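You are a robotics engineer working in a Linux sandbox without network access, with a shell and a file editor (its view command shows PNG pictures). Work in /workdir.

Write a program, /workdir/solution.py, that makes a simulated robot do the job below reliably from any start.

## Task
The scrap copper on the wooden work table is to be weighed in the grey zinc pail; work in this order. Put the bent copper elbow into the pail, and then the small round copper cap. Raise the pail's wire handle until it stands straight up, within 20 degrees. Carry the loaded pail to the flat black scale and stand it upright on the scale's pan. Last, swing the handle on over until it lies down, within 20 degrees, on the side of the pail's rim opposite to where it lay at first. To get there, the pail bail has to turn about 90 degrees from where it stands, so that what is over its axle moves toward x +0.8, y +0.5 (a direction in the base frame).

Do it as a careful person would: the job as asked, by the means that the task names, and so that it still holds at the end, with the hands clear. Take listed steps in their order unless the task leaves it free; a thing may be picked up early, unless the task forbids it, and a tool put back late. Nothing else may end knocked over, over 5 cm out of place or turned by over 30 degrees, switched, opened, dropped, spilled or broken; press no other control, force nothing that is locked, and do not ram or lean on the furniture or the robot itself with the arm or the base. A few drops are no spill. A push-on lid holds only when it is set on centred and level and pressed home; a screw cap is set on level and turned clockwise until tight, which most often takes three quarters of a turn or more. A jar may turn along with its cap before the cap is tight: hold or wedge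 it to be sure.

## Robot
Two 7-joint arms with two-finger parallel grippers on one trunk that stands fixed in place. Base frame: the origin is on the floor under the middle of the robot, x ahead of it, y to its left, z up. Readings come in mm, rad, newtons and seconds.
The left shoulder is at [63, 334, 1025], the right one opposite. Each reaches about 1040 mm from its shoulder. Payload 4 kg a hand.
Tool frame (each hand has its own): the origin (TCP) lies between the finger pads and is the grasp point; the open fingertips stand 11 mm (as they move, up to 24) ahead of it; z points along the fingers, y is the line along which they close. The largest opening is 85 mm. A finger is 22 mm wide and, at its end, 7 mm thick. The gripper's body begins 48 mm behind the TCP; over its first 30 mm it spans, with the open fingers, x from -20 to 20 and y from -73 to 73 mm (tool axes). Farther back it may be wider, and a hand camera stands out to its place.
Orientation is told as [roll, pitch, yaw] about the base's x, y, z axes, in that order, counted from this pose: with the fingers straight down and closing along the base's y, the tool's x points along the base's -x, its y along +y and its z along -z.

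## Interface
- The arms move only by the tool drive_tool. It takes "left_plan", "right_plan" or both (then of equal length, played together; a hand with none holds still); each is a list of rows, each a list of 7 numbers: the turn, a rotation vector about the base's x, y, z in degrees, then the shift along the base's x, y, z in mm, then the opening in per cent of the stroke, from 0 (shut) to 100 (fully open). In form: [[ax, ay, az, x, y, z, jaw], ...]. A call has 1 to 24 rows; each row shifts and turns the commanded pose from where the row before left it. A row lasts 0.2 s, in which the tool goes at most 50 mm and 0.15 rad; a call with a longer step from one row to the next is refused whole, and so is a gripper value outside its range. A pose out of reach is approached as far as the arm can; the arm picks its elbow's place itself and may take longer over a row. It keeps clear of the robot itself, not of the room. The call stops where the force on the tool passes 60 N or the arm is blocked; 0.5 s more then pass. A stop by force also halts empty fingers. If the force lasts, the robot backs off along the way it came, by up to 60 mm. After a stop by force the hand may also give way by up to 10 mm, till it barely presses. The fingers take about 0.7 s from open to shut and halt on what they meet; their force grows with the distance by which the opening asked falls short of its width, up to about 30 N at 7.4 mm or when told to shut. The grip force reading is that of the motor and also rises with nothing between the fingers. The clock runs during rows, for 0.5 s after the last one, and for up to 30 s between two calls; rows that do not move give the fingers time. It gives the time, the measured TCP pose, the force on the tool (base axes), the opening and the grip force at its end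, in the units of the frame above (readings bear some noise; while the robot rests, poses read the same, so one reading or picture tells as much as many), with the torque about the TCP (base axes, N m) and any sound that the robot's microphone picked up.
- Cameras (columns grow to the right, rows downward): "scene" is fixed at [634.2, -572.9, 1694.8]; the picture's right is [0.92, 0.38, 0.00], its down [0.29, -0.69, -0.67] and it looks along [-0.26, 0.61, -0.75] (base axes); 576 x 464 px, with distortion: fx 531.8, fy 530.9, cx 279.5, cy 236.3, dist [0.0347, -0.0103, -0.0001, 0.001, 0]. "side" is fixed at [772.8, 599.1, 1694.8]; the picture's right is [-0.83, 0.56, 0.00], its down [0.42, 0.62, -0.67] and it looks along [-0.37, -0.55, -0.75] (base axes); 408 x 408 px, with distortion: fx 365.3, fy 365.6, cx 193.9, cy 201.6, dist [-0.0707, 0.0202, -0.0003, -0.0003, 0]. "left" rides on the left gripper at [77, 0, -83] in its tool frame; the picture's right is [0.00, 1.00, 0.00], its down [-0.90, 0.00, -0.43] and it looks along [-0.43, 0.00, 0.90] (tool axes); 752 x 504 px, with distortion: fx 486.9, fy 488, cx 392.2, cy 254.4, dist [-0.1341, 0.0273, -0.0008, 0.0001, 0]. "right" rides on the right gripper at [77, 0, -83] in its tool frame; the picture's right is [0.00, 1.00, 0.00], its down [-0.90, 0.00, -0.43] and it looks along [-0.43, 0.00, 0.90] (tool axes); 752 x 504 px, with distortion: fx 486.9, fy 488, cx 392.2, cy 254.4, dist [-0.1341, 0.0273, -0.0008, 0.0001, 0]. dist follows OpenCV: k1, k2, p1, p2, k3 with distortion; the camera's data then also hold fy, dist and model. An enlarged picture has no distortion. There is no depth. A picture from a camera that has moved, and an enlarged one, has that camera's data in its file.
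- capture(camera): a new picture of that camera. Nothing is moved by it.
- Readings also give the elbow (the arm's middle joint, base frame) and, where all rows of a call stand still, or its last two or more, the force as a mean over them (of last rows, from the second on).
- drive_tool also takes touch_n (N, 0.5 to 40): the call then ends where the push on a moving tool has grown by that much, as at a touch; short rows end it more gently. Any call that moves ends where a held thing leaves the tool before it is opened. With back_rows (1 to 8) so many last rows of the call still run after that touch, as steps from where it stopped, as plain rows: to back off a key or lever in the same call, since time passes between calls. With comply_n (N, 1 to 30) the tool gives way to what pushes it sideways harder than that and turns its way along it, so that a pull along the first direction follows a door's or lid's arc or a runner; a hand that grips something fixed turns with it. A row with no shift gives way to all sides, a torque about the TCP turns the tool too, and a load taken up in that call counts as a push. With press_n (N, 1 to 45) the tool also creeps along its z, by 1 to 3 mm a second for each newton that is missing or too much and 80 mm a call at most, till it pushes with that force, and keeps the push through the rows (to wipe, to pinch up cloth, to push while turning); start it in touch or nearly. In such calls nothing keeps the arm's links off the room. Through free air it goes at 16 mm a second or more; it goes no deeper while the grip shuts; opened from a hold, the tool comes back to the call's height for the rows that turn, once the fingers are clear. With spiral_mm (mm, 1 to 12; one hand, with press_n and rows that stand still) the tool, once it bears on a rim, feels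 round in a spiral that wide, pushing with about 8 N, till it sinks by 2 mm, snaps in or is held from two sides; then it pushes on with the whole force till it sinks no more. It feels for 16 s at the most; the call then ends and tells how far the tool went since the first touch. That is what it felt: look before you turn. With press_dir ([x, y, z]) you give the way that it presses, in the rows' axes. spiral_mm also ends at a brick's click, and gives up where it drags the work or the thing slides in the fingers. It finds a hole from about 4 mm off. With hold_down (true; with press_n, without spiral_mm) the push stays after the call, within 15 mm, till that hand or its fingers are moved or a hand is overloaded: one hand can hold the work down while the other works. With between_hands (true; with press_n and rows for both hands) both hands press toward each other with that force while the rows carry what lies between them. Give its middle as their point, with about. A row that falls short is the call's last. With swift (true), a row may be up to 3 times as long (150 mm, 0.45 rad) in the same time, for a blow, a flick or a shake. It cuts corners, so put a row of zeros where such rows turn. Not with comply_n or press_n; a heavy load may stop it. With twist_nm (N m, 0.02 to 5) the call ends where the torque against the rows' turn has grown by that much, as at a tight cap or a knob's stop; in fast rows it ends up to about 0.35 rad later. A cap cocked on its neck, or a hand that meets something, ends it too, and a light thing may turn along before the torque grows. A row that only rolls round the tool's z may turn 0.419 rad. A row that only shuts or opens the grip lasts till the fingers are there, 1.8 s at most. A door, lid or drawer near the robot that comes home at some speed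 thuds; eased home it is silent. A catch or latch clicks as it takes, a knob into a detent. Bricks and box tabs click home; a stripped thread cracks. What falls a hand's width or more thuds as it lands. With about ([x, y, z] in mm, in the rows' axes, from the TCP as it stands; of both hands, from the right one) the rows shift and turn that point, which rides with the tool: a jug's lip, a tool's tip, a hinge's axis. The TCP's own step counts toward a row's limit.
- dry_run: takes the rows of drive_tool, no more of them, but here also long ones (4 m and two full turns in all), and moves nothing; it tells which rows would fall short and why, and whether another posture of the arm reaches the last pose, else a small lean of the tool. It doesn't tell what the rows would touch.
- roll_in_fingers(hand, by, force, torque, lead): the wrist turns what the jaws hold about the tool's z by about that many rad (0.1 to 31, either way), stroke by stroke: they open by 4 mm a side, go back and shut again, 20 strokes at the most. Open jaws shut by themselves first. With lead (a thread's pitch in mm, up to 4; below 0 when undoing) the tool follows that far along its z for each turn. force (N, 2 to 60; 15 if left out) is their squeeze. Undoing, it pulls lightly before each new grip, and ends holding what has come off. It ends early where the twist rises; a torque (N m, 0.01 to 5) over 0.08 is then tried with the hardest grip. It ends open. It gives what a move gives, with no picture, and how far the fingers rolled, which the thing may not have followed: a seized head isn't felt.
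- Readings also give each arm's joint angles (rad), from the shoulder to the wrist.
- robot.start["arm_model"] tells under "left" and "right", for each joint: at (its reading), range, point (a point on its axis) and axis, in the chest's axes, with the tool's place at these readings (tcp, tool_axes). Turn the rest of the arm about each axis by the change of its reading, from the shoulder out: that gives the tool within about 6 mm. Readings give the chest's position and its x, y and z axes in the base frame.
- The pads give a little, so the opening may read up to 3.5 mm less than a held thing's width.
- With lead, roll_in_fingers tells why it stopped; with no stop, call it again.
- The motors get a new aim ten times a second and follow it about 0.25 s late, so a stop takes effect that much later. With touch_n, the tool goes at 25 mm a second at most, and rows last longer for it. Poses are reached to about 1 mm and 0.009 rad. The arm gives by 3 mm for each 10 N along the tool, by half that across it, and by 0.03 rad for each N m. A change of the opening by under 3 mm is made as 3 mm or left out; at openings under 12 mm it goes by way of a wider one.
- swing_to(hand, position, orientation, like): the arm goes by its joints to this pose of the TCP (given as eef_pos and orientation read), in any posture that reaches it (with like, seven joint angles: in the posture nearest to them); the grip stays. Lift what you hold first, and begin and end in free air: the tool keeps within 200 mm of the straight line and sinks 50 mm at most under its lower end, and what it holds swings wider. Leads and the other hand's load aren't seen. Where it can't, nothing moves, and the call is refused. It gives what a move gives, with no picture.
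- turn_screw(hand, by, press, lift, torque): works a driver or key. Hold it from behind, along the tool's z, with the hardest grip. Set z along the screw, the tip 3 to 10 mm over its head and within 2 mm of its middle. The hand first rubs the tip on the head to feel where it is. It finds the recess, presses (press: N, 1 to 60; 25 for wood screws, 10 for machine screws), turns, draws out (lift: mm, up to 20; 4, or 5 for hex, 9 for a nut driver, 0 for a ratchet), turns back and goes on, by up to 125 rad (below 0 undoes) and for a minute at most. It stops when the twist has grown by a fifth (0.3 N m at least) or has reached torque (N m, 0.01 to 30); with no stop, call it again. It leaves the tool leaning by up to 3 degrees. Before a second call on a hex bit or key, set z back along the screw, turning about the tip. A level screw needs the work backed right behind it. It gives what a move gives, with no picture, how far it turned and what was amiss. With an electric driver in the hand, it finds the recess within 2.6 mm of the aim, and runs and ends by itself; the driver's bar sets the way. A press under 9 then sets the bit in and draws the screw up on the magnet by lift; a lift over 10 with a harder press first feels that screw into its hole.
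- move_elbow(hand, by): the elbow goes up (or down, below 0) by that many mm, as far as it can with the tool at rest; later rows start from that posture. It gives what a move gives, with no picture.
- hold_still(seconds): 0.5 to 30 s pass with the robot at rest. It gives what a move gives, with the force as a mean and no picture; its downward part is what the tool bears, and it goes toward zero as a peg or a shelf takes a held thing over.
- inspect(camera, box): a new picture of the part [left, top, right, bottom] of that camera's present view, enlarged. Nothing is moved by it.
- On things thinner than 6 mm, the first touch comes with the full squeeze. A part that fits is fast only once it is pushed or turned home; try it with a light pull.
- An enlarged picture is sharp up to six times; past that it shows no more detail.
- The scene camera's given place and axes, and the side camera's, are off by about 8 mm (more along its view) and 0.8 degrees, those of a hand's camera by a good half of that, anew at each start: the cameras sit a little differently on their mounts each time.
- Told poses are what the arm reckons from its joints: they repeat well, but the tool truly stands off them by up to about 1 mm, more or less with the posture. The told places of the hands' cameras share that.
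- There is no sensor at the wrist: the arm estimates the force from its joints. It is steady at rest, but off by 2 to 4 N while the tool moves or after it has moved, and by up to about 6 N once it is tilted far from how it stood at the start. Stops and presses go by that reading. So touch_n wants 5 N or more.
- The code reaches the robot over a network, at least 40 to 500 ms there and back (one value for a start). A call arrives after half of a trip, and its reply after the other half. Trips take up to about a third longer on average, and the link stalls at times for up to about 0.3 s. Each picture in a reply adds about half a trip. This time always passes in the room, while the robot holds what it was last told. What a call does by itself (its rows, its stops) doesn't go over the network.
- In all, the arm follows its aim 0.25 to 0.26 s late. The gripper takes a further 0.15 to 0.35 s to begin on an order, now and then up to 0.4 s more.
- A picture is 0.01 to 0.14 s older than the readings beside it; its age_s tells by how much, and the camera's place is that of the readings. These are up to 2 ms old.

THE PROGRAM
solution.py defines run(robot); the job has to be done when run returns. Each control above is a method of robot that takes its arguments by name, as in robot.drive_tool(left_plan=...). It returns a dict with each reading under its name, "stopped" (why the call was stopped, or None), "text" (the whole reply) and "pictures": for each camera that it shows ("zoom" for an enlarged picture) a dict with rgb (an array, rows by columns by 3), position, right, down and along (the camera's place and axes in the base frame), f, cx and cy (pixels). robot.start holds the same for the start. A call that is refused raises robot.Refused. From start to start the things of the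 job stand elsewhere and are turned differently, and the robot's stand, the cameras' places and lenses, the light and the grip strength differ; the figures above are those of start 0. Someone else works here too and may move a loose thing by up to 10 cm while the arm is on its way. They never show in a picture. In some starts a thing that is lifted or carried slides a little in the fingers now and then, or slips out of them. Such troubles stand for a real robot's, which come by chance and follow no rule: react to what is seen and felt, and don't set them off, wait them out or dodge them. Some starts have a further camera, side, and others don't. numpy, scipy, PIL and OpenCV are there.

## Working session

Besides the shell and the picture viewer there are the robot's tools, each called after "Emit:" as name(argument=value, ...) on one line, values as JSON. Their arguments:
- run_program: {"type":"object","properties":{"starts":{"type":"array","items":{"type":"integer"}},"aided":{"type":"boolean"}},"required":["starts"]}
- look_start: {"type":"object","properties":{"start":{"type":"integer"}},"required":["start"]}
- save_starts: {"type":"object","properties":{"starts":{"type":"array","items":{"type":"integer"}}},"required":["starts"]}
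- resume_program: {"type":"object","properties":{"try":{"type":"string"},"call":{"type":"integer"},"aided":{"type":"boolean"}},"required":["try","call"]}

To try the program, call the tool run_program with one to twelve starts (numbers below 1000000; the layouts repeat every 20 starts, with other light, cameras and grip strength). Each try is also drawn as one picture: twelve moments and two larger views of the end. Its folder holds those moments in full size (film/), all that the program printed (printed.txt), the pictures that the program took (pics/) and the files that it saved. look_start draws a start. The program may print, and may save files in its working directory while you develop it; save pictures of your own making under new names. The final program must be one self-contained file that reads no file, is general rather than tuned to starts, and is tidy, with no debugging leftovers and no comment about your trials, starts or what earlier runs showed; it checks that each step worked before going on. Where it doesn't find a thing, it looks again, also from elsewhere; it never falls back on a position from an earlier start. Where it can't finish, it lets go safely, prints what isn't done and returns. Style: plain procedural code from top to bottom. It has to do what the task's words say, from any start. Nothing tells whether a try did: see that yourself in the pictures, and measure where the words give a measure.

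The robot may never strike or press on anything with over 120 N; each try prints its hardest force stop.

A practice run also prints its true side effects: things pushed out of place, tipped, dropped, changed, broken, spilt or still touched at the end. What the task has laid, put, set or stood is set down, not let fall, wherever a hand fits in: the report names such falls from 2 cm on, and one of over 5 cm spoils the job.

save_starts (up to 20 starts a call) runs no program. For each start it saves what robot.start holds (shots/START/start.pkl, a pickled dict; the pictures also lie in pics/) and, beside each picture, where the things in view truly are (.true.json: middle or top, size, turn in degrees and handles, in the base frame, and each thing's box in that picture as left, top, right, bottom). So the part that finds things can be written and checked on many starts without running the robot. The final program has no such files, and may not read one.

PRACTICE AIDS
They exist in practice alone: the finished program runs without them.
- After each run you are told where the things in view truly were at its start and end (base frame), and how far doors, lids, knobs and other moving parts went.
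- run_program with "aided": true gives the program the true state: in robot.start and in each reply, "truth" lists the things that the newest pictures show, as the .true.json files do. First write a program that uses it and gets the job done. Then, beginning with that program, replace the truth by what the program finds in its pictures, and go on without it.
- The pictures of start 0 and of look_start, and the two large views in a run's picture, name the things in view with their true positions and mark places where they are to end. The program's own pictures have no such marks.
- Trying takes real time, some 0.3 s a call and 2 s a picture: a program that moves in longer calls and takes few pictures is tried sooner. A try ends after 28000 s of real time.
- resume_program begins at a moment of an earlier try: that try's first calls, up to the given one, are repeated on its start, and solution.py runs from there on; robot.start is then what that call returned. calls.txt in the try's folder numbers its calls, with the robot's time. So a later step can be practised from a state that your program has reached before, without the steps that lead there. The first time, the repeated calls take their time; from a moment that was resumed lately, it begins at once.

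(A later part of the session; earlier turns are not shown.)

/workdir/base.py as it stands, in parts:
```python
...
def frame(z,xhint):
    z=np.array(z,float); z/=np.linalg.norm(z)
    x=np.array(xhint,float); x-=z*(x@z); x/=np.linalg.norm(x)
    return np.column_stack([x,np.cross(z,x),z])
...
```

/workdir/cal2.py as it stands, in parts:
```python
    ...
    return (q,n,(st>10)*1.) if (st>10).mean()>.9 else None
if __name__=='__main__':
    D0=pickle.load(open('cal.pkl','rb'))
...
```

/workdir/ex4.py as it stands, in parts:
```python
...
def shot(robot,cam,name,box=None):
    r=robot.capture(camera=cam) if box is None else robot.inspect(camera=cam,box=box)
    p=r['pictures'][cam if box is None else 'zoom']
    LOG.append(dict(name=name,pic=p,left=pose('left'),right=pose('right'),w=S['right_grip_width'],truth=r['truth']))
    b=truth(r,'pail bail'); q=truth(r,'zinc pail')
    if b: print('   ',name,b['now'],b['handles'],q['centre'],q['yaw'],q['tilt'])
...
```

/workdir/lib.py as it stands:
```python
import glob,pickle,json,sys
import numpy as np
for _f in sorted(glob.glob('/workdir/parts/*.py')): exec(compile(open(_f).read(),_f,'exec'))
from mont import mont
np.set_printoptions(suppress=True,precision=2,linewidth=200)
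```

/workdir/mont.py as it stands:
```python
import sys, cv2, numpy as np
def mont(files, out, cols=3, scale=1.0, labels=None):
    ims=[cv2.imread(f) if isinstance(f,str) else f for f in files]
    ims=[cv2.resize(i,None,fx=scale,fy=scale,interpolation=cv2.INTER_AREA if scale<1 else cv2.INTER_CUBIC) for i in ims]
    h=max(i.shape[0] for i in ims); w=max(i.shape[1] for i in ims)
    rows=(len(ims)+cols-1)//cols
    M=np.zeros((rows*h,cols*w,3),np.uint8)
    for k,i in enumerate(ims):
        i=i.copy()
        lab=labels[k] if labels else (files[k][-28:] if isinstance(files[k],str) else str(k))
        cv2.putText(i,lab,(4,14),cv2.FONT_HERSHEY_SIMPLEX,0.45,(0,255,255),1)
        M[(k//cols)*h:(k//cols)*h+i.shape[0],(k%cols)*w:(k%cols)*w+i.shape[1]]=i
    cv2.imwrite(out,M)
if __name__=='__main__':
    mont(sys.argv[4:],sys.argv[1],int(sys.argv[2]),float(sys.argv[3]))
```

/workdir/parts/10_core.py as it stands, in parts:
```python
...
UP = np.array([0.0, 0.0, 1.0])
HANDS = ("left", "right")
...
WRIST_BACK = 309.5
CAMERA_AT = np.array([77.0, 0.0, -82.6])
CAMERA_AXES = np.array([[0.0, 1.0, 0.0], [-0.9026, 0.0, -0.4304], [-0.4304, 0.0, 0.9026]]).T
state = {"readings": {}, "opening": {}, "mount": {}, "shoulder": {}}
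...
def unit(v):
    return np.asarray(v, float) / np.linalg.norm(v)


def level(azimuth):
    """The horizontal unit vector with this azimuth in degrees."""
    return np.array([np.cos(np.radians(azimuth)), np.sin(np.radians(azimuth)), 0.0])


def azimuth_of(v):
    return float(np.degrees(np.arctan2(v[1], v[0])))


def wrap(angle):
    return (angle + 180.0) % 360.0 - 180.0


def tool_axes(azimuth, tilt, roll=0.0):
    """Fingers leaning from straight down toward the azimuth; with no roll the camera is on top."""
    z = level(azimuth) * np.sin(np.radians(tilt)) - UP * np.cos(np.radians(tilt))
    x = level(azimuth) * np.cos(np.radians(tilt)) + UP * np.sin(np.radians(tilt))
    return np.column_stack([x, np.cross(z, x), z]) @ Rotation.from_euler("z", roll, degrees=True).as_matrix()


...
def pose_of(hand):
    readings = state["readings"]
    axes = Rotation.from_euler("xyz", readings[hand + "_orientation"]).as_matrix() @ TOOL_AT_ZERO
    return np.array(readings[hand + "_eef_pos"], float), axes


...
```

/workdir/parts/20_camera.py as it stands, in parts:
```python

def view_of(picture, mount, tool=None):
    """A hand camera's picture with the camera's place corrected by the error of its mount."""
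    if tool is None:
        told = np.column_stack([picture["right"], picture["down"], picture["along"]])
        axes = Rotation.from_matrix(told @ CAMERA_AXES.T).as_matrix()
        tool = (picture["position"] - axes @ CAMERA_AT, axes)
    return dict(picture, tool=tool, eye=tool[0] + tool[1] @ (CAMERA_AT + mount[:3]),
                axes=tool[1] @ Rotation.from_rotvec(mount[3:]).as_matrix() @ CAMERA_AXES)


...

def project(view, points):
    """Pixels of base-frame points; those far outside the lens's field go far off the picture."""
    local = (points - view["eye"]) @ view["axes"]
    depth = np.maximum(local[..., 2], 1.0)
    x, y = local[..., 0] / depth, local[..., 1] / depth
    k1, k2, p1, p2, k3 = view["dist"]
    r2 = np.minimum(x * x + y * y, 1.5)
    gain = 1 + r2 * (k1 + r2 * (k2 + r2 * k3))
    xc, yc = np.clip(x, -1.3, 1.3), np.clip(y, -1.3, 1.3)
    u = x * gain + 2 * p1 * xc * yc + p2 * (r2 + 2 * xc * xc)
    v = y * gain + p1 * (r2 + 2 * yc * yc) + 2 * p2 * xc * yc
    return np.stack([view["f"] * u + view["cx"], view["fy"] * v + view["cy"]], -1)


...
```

View /workdir/view/a.png

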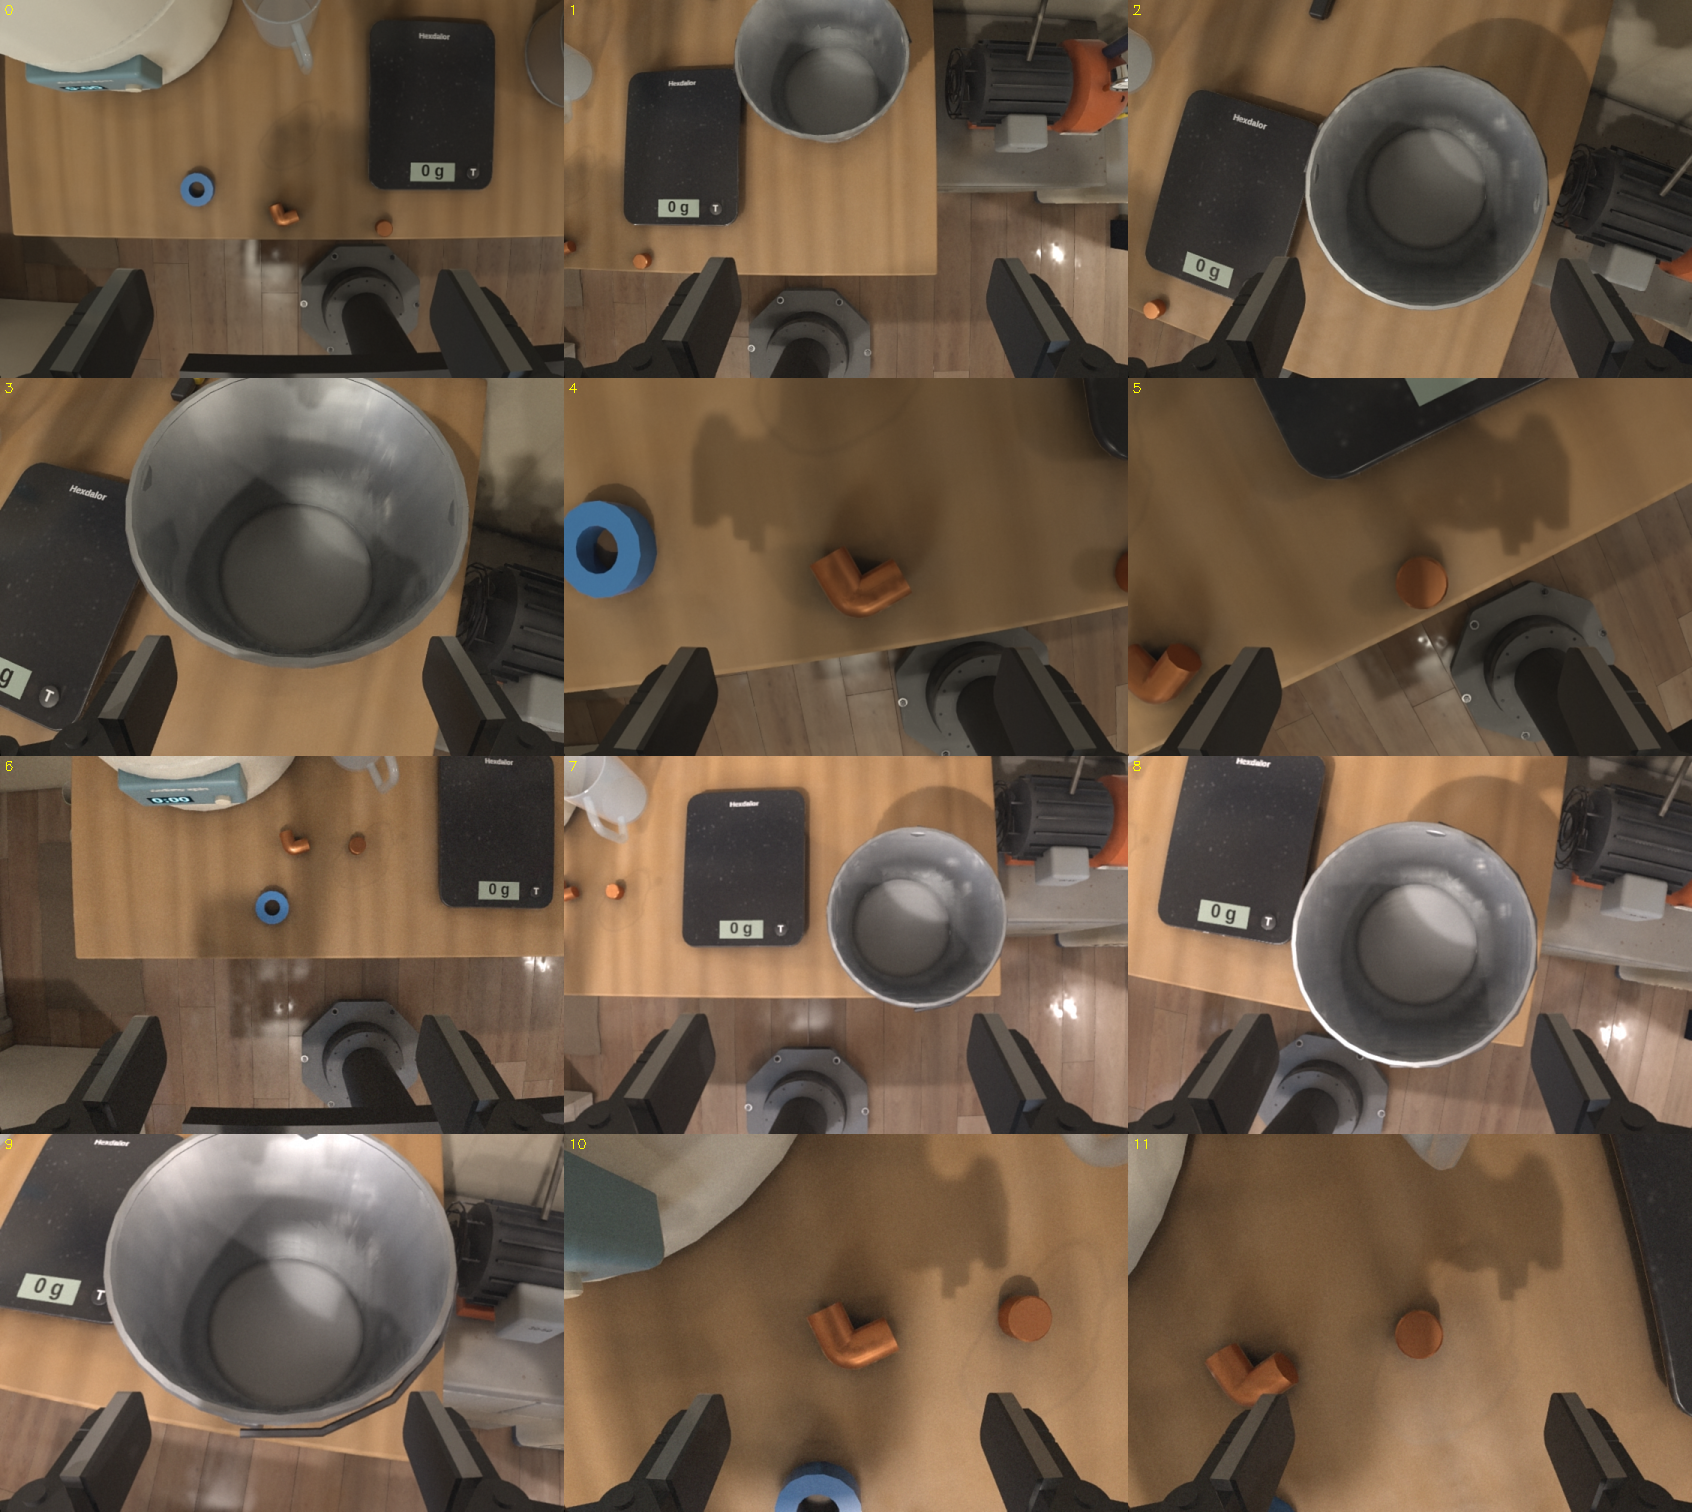

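```bash
cd /workdir; cat > t.py <<'E'
from lib import *
def rect(v,o,a,b,us,vs):
    U,V=np.meshgrid(us,vs); m=project(v,o+U[...,None]*a+V[...,None]*b).astype(np.float32)
    return cv2.remap(v['rgb'],m[...,0],m[...,1],cv2.INTER_CUBIC)[...,::-1].copy()
def polar(v,c,az0,rs):
    A,Rr=np.meshgrid(np.radians(az0+np.arange(-180,180,.25)),rs); X=c+np.stack([Rr*np.cos(A),Rr*np.sin(A),0*A],-1); m=project(v,X).astype(np.float32)
    im=cv2.remap(v['rgb'],m[...,0],m[...,1],cv2.INTER_CUBIC)[...,::-1].copy(); im=(255*(im/255.)**.7).astype(np.uint8)
    for r in range(int(rs[0]),int(rs[-1]),5):
        y=int((r-rs[0])/(rs[1]-rs[0])); 
        for x in range(0,1440,90): cv2.line(im,(x,y),(x+4,y),(0,255,0))
        cv2.putText(im,str(r),(1400,y+4),0,.35,(0,0,255))
    return im
if __name__=='__main__':
  ims=[];lab=[]
  for s in (3,8):
    T,L=pickle.load(open(f'runs/008_start{s}/log.pkl','rb')); b=[t for t in T if t['name']=='pail bail'][0]; c=np.array(b['pivot']); az=azimuth_of(np.array(b['handles'][0])-c)
    for v,dz in((L[2],12),(L[3],12),(L[3],0)):
        ims.append(polar(v,c+UP*dz,az,np.arange(75,105,.2))); lab.append(f'{s} {v["name"]} z+{dz} eye {np.round(v["eye"]-c)}')
  mont(ims,'view/a.png',1,1,lab)
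E
python3 t.py
```

```text
(no output)
```

View /workdir/view/a.png

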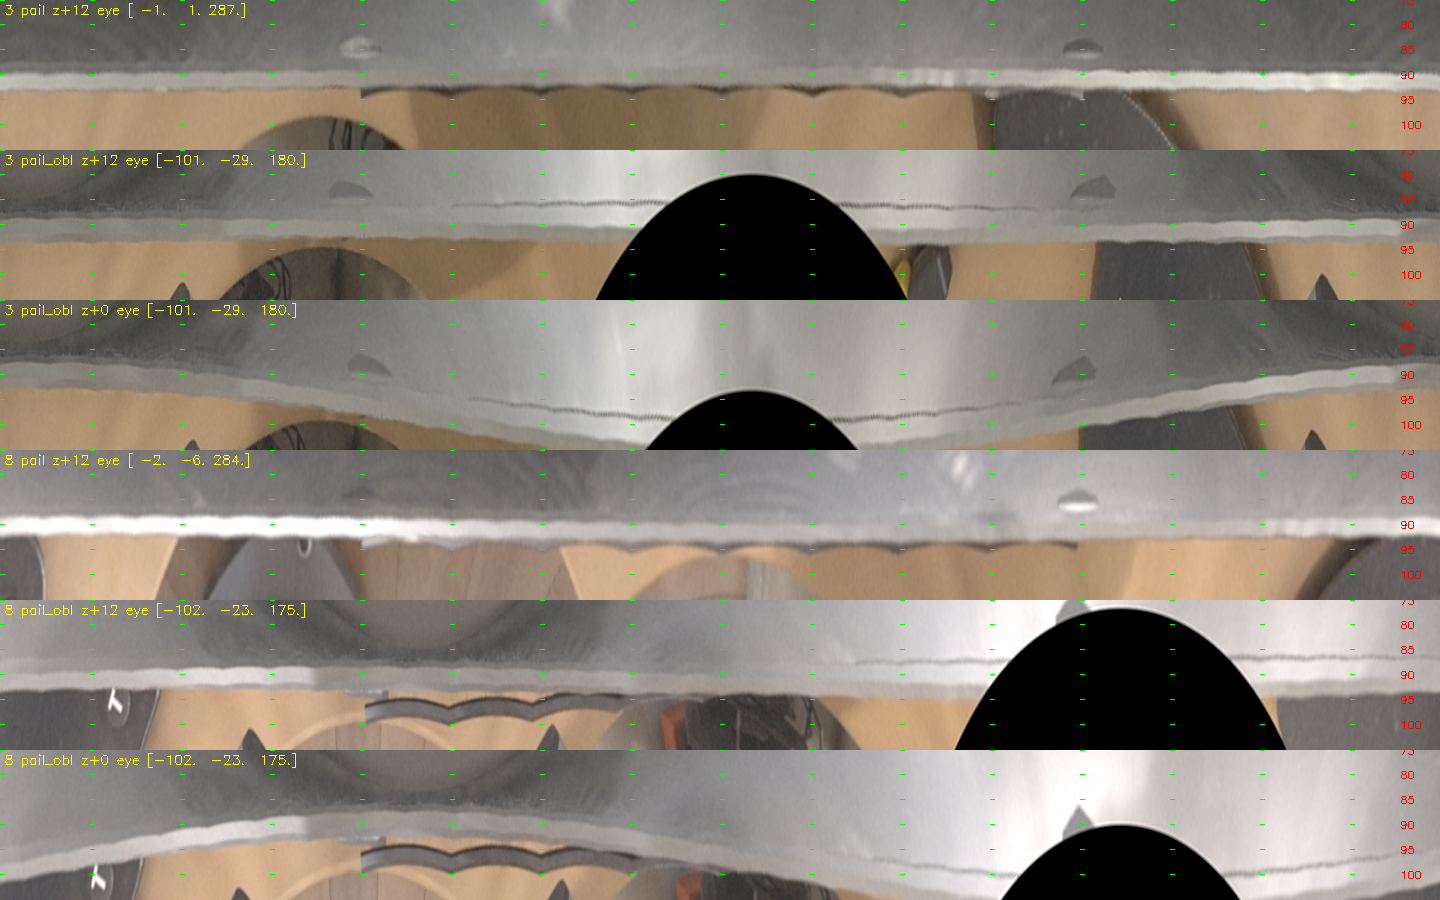

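```bash
cd /workdir
python3 - <<'E'
import re
s=open('parts/20_camera.py').read()
i=s.index('def view_of'); j=s.index('def project')
s=s[:i]+'''def view_of(picture, mount, tool):
    """A hand camera's picture with the camera's place worked out from the tool's pose and the mount's error."""
    return dict(picture, tool=tool, eye=tool[0] + tool[1] @ (CAMERA_AT + mount[:3]),
                axes=tool[1] @ Rotation.from_rotvec(mount[3:]).as_matrix() @ CAMERA_AXES)


def look(robot, hand):
    picture = robot.capture(camera=hand)["pictures"][hand]
    return dict(view_of(picture, state["mount"][hand], pose_of(hand)), opening=state["readings"][hand + "_grip_width"])


'''+s[j:]
open('parts/20_camera.py','w').write(s)
E
cat > parts/30_shapes.py <<'E'


PAIL_HEIGHT = 140.0
PAIL_RADII = (67.0, 88.0)
RIM_RADIUS, RIM_HEIGHT = 92.5, 138.0
AXLE_HEIGHT = 126.0
BAIL_RADIUS, WIRE_RADIUS = 97.0, 2.2
BAIL_CORNERS = np.arange(-90.0, 90.1, 22.5)


def tip_ahead(opening):
    """How far the fingertips stand ahead of the TCP."""
    return 24.0 - 13.0 * (max(opening - 10.0, 0.0) / 75.0) ** 2


def hand_boxes(opening):
    """The hand as rounded boxes in the tool frame: lower corners, upper corners, rounding. The first two are the fingers."""
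    half, tip, link = opening / 2, tip_ahead(opening), 61.0 + 0.15 * opening
    sides = [(11, half, half + 7, tip - 38, tip),
             (8, half + 7, half + 13, tip - 38, tip - 6),
             (15, half, half + 30, tip - 58, tip - 40),
             (15, half, (half + 30 + link) / 2, tip - 72, tip - 56),
             (15, 0, link, tip - 104, tip - 72)]
    boxes = [[-x, min(s * a, s * b), z0, x, max(s * a, s * b), z1, 0] for x, a, b, z0, z1 in sides for s in (-1, 1)]
    boxes += [[-20, -40, -100, 20, 40, -48, 0], [-54, -17, -122, -30, 17, -84, 0],
              [64, -14, -110, 87, 14, -85, 0], [37, -14, -124, 97, 14, -100, 0], [37, -46, -165, 80, 46, -135, 0],
              [0, 0, -150, 0, 0, -122, 39], [0, 0, -330, 0, 0, -180, 48]]
    boxes = np.array(boxes, float)
    return boxes[:, :3], boxes[:, 3:6], boxes[:, 6]


def clearance(pose, opening, points, skip=0):
    """Least distance from the points to the hand, leaving out its first boxes."""
    low, high, rounding = (part[skip:] for part in hand_boxes(opening))
    local = ((points - pose[0]) @ pose[1])[:, None]
    beyond = np.maximum(low - local, local - high)
    return float(np.min(np.linalg.norm(np.maximum(beyond, 0), axis=2) + np.minimum(beyond.max(2), 0) - rounding))


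def extent(pose, opening, direction):
    """How far the hand reaches along a direction of the base frame."""
    low, high, rounding = hand_boxes(opening)
    local = direction @ pose[1]
    return float(pose[0] @ direction + np.max(np.maximum(low * local, high * local).sum(1) + rounding))


def ring(centre, radius, count):
    angles = np.linspace(0, 2 * np.pi, count, endpoint=False)
    return centre + radius * np.stack([np.cos(angles), np.sin(angles), 0 * angles], 1)


def wall_points(foot, spacing=14.0, inset=0.0):
    """Points on the wall of a pail that stands on foot."""
    shares = np.linspace(0, 1, int(PAIL_HEIGHT / spacing) + 1)
    return np.vstack([ring(foot + UP * PAIL_HEIGHT * s, np.interp(s, (0, 1), PAIL_RADII) - inset, 60) for s in shares])


def wire_points(foot, side, angle, along):
    """Points and tangents of the bail at places along it (degrees from its top), turned up by angle from the side's azimuth."""
    out = level(side) * np.cos(np.radians(angle)) + UP * np.sin(np.radians(angle))
    axle = level(side + 90.0)

    def at(places):
        a, b = (np.interp(places, BAIL_CORNERS, f(np.radians(BAIL_CORNERS))) for f in (np.cos, np.sin))
        return BAIL_RADIUS * (np.multiply.outer(a, out) + np.multiply.outer(b, axle))

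    tangents = at(along + 2.0) - at(along - 2.0)
    return foot + UP * AXLE_HEIGHT + at(along), tangents / np.linalg.norm(tangents, axis=-1, keepdims=True)


def strain(hand, pose):
    """How near a pose lies to the limits of the arm with its elbow up: 0 is easy, 1 is at a limit."""
    upper, fore = 421.0, 314.0
    to_wrist = pose[0] - WRIST_BACK * pose[1][:, 2] - state["shoulder"][hand]
    distance = np.linalg.norm(to_wrist)
    line = to_wrist / distance
    lift = unit(UP - line * line[2])
    near = np.clip((upper ** 2 + distance ** 2 - fore ** 2) / (2 * distance), -upper, upper)
    forearm = unit(to_wrist - near * line - np.sqrt(upper ** 2 - near ** 2) * lift)
    bend = np.degrees(np.arccos(np.clip(forearm @ pose[1][:, 2], -1, 1)))
    roll = np.degrees(np.arccos(np.clip(pose[1][:, 0] @ unit(np.cross(pose[1][:, 2], np.cross(UP, line))) * -1.0, -1, 1)))
    return max(0.0, (distance - 620) / 105, (350 - distance) / 90, (bend - 85) / 27, (180 - roll - 100) / 55)
E
cat > parts/60_bail.py <<'E'


FORK_WIDE, FORK_NARROW = 36.0, 15.0


def fork_pose(foot, side, angle, fork, opening, bite, below=0.0):
    """The pose in which the lower pad bears the wire, with its tip reaching past it by bite; also how squarely it bears."""
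    along, z, flip = fork
    point, tangent = wire_points(foot, side, angle, along)
    rising = UP * np.cos(np.radians(angle)) - level(side) * np.sin(np.radians(angle))
    normal = unit(np.cross(z, tangent))
    normal *= np.sign(normal @ rising)
    deeper = unit(z - tangent * (z @ tangent))
    x = np.cross(flip * normal, z)
    corner = 11.0 * np.clip(x @ deeper / 0.3, -1, 1) * x
    tip = point - (WIRE_RADIUS + below) * normal + (bite - 11.0 * abs(x @ deeper) + corner @ deeper) * deeper - corner
    place = tip + opening / 2 * normal - tip_ahead(opening) * z
    return (place, np.column_stack([x, flip * normal, z])), float(normal @ rising), deeper


def fork_path(foot, side, fork):
    """Poses of the fork: coming under the lying wire, from there past the rim with the wide opening, and on to upright with the narrow one."""
    under, _, deeper = fork_pose(foot, side, 0.0, fork, FORK_WIDE, 7.0, below=7.0)
    past_rim = np.degrees(np.arcsin(min(27.0 / (BAIL_RADIUS * np.cos(np.radians(fork[0]))), 1.0)))
    handover = past_rim + 20.0
    entry = [(under[0] - 22.0 * deeper - 60.0 * fork[1], under[1]), (under[0] - 22.0 * deeper, under[1]), under]
    low = [fork_pose(foot, side, angle, fork, FORK_WIDE, np.interp(angle, (past_rim, handover), (7.0, 14.0)))[0]
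           for angle in np.r_[np.linspace(0, past_rim, 4), np.linspace(past_rim, handover, 3)[1:]]]
    play = FORK_NARROW / 2 - WIRE_RADIUS
    high = [fork_pose(foot, side, angle, fork, FORK_NARROW, 16.0, below=np.interp(angle, (80, 90), (0, 0.5 * play)))[0]
            for angle in np.linspace(handover + 10.0, 90.0, 5)]
    return entry, low, high, np.r_[np.linspace(0, past_rim, 4), np.linspace(past_rim, handover, 3)[1:], np.linspace(handover + 10.0, 90.0, 5)]


def plan_forks(foot, side):
    """Ways to take the bail between the fingers and swing it between upright and the side, the best first."""
    wall = wall_points(foot)[-300:]
    plans = []
    for along in (0.0, -22.5, 22.5, -45.0, 45.0, -56.25, 56.25):
        for azimuth in range(-60, 76, 15):
            skew = abs(wrap(azimuth - (side + along + 180.0)))
            for tilt in (35, 45, 55, 65) if skew < 65 else ():
                for flip in (-1, 1):
                    fork = (along, tool_axes(azimuth, tilt)[:, 2], flip)
                    bearing_share = min(fork_pose(foot, side, angle, fork, FORK_WIDE, 7.0)[1] for angle in (0.0, 90.0))
                    if bearing_share < 0.5:
                        continue
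                    entry, low, high, angles = fork_path(foot, side, fork)
                    stages = [(pose, FORK_WIDE, 0.0) for pose in entry]
                    stages += zip(low + high, [FORK_WIDE] * len(low) + [FORK_NARROW] * len(high), angles)
                    strains = {hand: max(strain(hand, pose) for pose, _, _ in stages[::2] + stages[-1:]) for hand in HANDS}
                    if min(strains.values()) > 1:
                        continue
                    room = min(min(clearance(pose, opening, wall, skip=2),
                                   clearance(pose, opening, wire_points(foot, side, angle, np.arange(-88.0, 89, 4))[0], skip=4))
                               for pose, opening, angle in stages[2::2] + stages[-1:])
                    ahead = max(extent(pose, opening, level(0)) for pose, opening, _ in stages) - foot[0]
                    lowest = -max(extent(pose, opening, -UP) for pose, opening, _ in stages) - foot[2]
                    if room < 3 or ahead > 110 or lowest < 60:
                        continue
                    for hand in HANDS:
                        cost = (strains[hand] + (along / 56) ** 2 + (skew / 60) ** 2 + 4 * max(0.7 - bearing_share, 0)
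                                + max(8 - room, 0) / 8 + max(ahead - 60, 0) / 80 + (abs(azimuth) / 90) ** 2 + 0.3 * (hand == "left"))
                        if strains[hand] <= 1:
                            plans.append((cost, hand, fork, dict(az=azimuth, tilt=tilt, room=round(room, 1), ahead=round(ahead), low=round(lowest), bs=round(bearing_share, 2), st=round(strains[hand], 2))))
    return sorted(plans, key=lambda plan: plan[0])
E
python3 - <<'E'
s=open('/workdir/parts/30_shapes.py').read()
s=s.replace('''    roll = np.degrees(np.arccos(np.clip(pose[1][:, 0] @ unit(np.cross(pose[1][:, 2], np.cross(UP, line))) * -1.0, -1, 1)))
    return max(0.0, (distance - 620) / 105, (350 - distance) / 90, (bend - 85) / 27, (180 - roll - 100) / 55)''',
'''    roll = np.degrees(np.arccos(np.clip(pose[1][:, 0] @ unit(np.cross(pose[1][:, 2], np.cross(UP, line))), -1, 1)))
    return max(0.0, (distance - 620) / 105, (350 - distance) / 90, (bend - 85) / 27, (roll - 100) / 55)''')
open('/workdir/parts/30_shapes.py','w').write(s)
E
cat > t.py <<'E'
from lib import *
import time
for h,s in(('left',1),('right',-1)): state['shoulder'][h]=np.array([63,334.*s,1025])
print(strain('right',(np.array([600,-334,1000.]),tool_axes(0,30))),strain('right',(np.array([600,-334,1000.]),tool_axes(0,30,150))))
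for foot in ([529,-255,860],[751,-158,860],[688,70,878]):
    for side in range(-180,180,30):
        t=time.time(); P=plan_forks(np.array(foot,float),side)
        print(foot,side,len(P),*( (round(P[0][0],2),P[0][1],P[0][2][0],P[0][2][2],P[0][3]) if P else ()),round(time.time()-t,1))
E
python3 t.py | sed 's/np.float64//g'
```

```text
0.0 0.9090909090909091
[529, -255, 860] -180 238 0.29 right -22.5 1 {'az': -30, 'tilt': 45, 'room': 12.6, 'ahead': 24, 'low': 110, 'bs': 0.7, 'st': 0.0} 1.4
[529, -255, 860] -150 200 0.43 right 22.5 -1 {'az': 45, 'tilt': 45, 'room': 13.3, 'ahead': 47, 'low': 110, 'bs': 0.7, 'st': 0.0} 1.4
[529, -255, 860] -120 124 0.33 right 0.0 -1 {'az': 45, 'tilt': 45, 'room': 13.2, 'ahead': 31, 'low': 110, 'bs': 0.69, 'st': 0.0} 0.9
[529, -255, 860] -90 77 0.55 right -22.5 -1 {'az': 45, 'tilt': 55, 'room': 12.1, 'ahead': -8, 'low': 108, 'bs': 0.79, 'st': 0.0} 0.7
[529, -255, 860] -60 63 1.0 right -22.5 -1 {'az': 60, 'tilt': 65, 'room': 11.4, 'ahead': 55, 'low': 102, 'bs': 0.84, 'st': (0.01)} 0.5
[529, -255, 860] -30 37 1.78 right -56.25 -1 {'az': 60, 'tilt': 55, 'room': 11.6, 'ahead': 55, 'low': 109, 'bs': 0.76, 'st': (0.01)} 0.3
[529, -255, 860] 0 13 3.22 right -56.25 1 {'az': 75, 'tilt': 65, 'room': 12.6, 'ahead': 97, 'low': 104, 'bs': 0.82, 'st': (0.4)} 0.1
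[529, -255, 860] 30 42 2.05 right 45.0 -1 {'az': -60, 'tilt': 55, 'room': 14.6, 'ahead': 50, 'low': 110, 'bs': 0.71, 'st': (0.4)} 0.2
[529, -255, 860] 60 108 1.15 right 45.0 1 {'az': -45, 'tilt': 55, 'room': 13.2, 'ahead': 1, 'low': 109, 'bs': 0.78, 'st': 0.0} 0.5
[529, -255, 860] 90 202 0.55 right 22.5 1 {'az': -45, 'tilt': 55, 'room': 12.1, 'ahead': -8, 'low': 108, 'bs': 0.79, 'st': 0.0} 0.9
[529, -255, 860] 120 200 0.29 right 22.5 1 {'az': -30, 'tilt': 45, 'room': 12.6, 'ahead': -10, 'low': 110, 'bs': 0.7, 'st': 0.0} 1.1
[529, -255, 860] 150 218 0.11 right 0.0 1 {'az': -30, 'tilt': 45, 'room': 12.4, 'ahead': 26, 'low': 110, 'bs': 0.71, 'st': 0.0} 1.3
[751, -158, 860] -180 313 0.0 right 0.0 1 {'az': 0, 'tilt': 45, 'room': 12.4, 'ahead': 23, 'low': 110, 'bs': 0.71, 'st': 0.0} 1.7
[751, -158, 860] -150 277 0.11 right 0.0 -1 {'az': 30, 'tilt': 45, 'room': 12.4, 'ahead': 26, 'low': 110, 'bs': 0.71, 'st': 0.0} 1.4
[751, -158, 860] -120 211 0.29 right -22.5 -1 {'az': 30, 'tilt': 45, 'room': 12.6, 'ahead': -10, 'low': 110, 'bs': 0.7, 'st': 0.0} 1.2
[751, -158, 860] -90 99 0.55 right -22.5 -1 {'az': 45, 'tilt': 55, 'room': 12.1, 'ahead': -8, 'low': 108, 'bs': 0.79, 'st': 0.0} 0.8
[751, -158, 860] -60 51 1.0 right -22.5 -1 {'az': 60, 'tilt': 65, 'room': 11.4, 'ahead': 55, 'low': 102, 'bs': 0.84, 'st': 0.0} 0.5
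[751, -158, 860] -30 20 1.76 right -45.0 -1 {'az': 60, 'tilt': 65, 'room': 13.1, 'ahead': 69, 'low': 103, 'bs': 0.83, 'st': 0.0} 0.2
[751, -158, 860] 0 5 3.13 right -56.25 -1 {'az': 60, 'tilt': 65, 'room': 14.1, 'ahead': 91, 'low': 108, 'bs': 0.69, 'st': (0.11)} 0.1
[751, -158, 860] 30 19 2.06 left 45.0 1 {'az': -60, 'tilt': 65, 'room': 13.1, 'ahead': 69, 'low': 103, 'bs': 0.83, 'st': 0.0} 0.1
[751, -158, 860] 60 62 1.3 left 22.5 1 {'az': -60, 'tilt': 65, 'room': 11.4, 'ahead': 55, 'low': 102, 'bs': 0.84, 'st': 0.0} 0.4
[751, -158, 860] 90 173 0.66 right 22.5 1 {'az': -30, 'tilt': 55, 'room': 13.1, 'ahead': -10, 'low': 109, 'bs': 0.75, 'st': 0.0} 0.9
[751, -158, 860] 120 207 0.29 right 22.5 1 {'az': -30, 'tilt': 45, 'room': 12.6, 'ahead': -10, 'low': 110, 'bs': 0.7, 'st': 0.0} 1.1
[751, -158, 860] 150 259 0.11 right 0.0 1 {'az': -15, 'tilt': 45, 'room': 13.2, 'ahead': 27, 'low': 110, 'bs': 0.69, 'st': 0.0} 1.4
[688, 70, 878] -180 343 0.11 right 0.0 1 {'az': 15, 'tilt': 45, 'room': 13.2, 'ahead': 23, 'low': 110, 'bs': 0.69, 'st': 0.0} 1.7
[688, 70, 878] -150 318 0.11 right 0.0 -1 {'az': 30, 'tilt': 45, 'room': 12.4, 'ahead': 26, 'low': 110, 'bs': 0.71, 'st': 0.0} 1.7
[688, 70, 878] -120 251 0.29 right -22.5 -1 {'az': 30, 'tilt': 45, 'room': 12.6, 'ahead': -10, 'low': 110, 'bs': 0.7, 'st': 0.0} 1.2
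[688, 70, 878] -90 173 0.55 right -22.5 -1 {'az': 45, 'tilt': 55, 'room': 12.1, 'ahead': -8, 'low': 108, 'bs': 0.79, 'st': 0.0} 0.9
[688, 70, 878] -60 68 1.0 right -22.5 -1 {'az': 60, 'tilt': 65, 'room': 11.4, 'ahead': 55, 'low': 102, 'bs': 0.84, 'st': 0.0} 0.5
[688, 70, 878] -30 23 1.76 right -45.0 -1 {'az': 60, 'tilt': 65, 'room': 13.1, 'ahead': 69, 'low': 103, 'bs': 0.83, 'st': 0.0} 0.2
[688, 70, 878] 0 4 3.02 right -56.25 -1 {'az': 60, 'tilt': 65, 'room': 14.1, 'ahead': 91, 'low': 108, 'bs': 0.69, 'st': 0.0} 0.1
[688, 70, 878] 30 14 2.06 left 45.0 1 {'az': -60, 'tilt': 65, 'room': 13.1, 'ahead': 69, 'low': 103, 'bs': 0.83, 'st': 0.0} 0.1
[688, 70, 878] 60 45 1.3 left 22.5 1 {'az': -60, 'tilt': 65, 'room': 11.4, 'ahead': 55, 'low': 102, 'bs': 0.84, 'st': 0.0} 0.3
[688, 70, 878] 90 116 0.85 left 22.5 1 {'az': -45, 'tilt': 55, 'room': 12.1, 'ahead': -8, 'low': 108, 'bs': 0.79, 'st': 0.0} 0.7
[688, 70, 878] 120 231 0.39 right 22.5 1 {'az': -15, 'tilt': 65, 'room': 10.9, 'ahead': -10, 'low': 101, 'bs': 0.7, 'st': (0.06)} 1.1
[688, 70, 878] 150 290 0.18 right 22.5 1 {'az': 0, 'tilt': 45, 'room': 12.6, 'ahead': 7, 'low': 110, 'bs': 0.7, 'st': 0.0} 1.5
```

```bash
cd /workdir && ls && cat parts/10_core.py
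```

```text
base.py
cal.pkl
cal2.py
cal_exp.py
cam.py
ex1.py
ex2.py
ex3.py
ex4.py
ex5.py
lib.py
mont.py
parts
pics
runs
shots
solution.py
start0
summ.py
t.py
view
import cv2
import numpy as np
from scipy.ndimage import map_coordinates
from scipy.optimize import least_squares
from scipy.spatial.transform import Rotation

UP = np.array([0.0, 0.0, 1.0])
HANDS = ("left", "right")
TOOL_AT_ZERO = np.diag([-1.0, 1.0, -1.0])
STROKE = 85.0
WRIST_BACK = 309.5
CAMERA_AT = np.array([77.0, 0.0, -82.6])
CAMERA_AXES = np.array([[0.0, 1.0, 0.0], [-0.9026, 0.0, -0.4304], [-0.4304, 0.0, 0.9026]]).T

state = {"readings": {}, "opening": {}, "mount": {}, "shoulder": {}}


class Trouble(Exception):
    """The job cannot be carried on."""


def unit(v):
    return np.asarray(v, float) / np.linalg.norm(v)


def level(azimuth):
    """The horizontal unit vector with this azimuth in degrees."""
    return np.array([np.cos(np.radians(azimuth)), np.sin(np.radians(azimuth)), 0.0])


def azimuth_of(v):
    return float(np.degrees(np.arctan2(v[1], v[0])))


def wrap(angle):
    return (angle + 180.0) % 360.0 - 180.0


def tool_axes(azimuth, tilt, roll=0.0):
    """Fingers leaning from straight down toward the azimuth; with no roll the camera is on top."""
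    z = level(azimuth) * np.sin(np.radians(tilt)) - UP * np.cos(np.radians(tilt))
    x = level(azimuth) * np.cos(np.radians(tilt)) + UP * np.sin(np.radians(tilt))
    return np.column_stack([x, np.cross(z, x), z]) @ Rotation.from_euler("z", roll, degrees=True).as_matrix()


def note(reply):
    state["readings"].update(reply)
    return reply


def pose_of(hand):
    readings = state["readings"]
    axes = Rotation.from_euler("xyz", readings[hand + "_orientation"]).as_matrix() @ TOOL_AT_ZERO
    return np.array(readings[hand + "_eef_pos"], float), axes


def bearing(hand, point):
    """Azimuth from the hand's shoulder to the point."""
    return azimuth_of(point - state["shoulder"][hand])


def rows_for(hand, poses, step, turn):
    """Rows that lead from the present pose through the poses, with the opening as it is asked."""
    rows, (place, axes) = [], pose_of(hand)
    jaw = float(np.clip(100.0 * state["opening"][hand] / STROKE, 0.0, 100.0))
    for next_place, next_axes in poses:
        shift = next_place - place
        spin = Rotation.from_matrix(next_axes @ axes.T).as_rotvec()
        count = int(max(1, np.ceil(np.linalg.norm(shift) / step), np.ceil(np.linalg.norm(spin) / turn)))
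        rows += [[*(np.degrees(spin) / count).tolist(), *(shift / count).tolist(), jaw]] * count
        place, axes = next_place, next_axes
    return rows


def move(robot, hand, poses, step=40.0, turn=0.13, **options):
    """Drives through the poses; tells whether the last one was reached with no stop."""
    rows = rows_for(hand, poses, step, turn)
    calls = -(-len(rows) // 24)
    for k in range(calls):
        part = rows[k * len(rows) // calls:(k + 1) * len(rows) // calls]
        if note(robot.drive_tool(**{hand + "_plan": part}, **options))["stopped"]:
            return False
    place, axes = pose_of(hand)
    turned = Rotation.from_matrix(poses[-1][1] @ axes.T).magnitude()
    return np.linalg.norm(place - poses[-1][0]) < 5.0 and turned < 0.05


def can_follow(robot, hand, poses):
    reply = robot.dry_run(**{hand + "_plan": rows_for(hand, poses, np.inf, np.inf)})
    return "fall short" not in reply["text"]


def set_opening(robot, hand, opening):
    """Moves the fingers alone and gives the opening that they come to."""
    state["opening"][hand] = opening
    jaw = float(np.clip(100.0 * opening / STROKE, 0.0, 100.0))
    return note(robot.drive_tool(**{hand + "_plan": [[0, 0, 0, 0, 0, 0, jaw]]}))[hand + "_grip_width"]
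```

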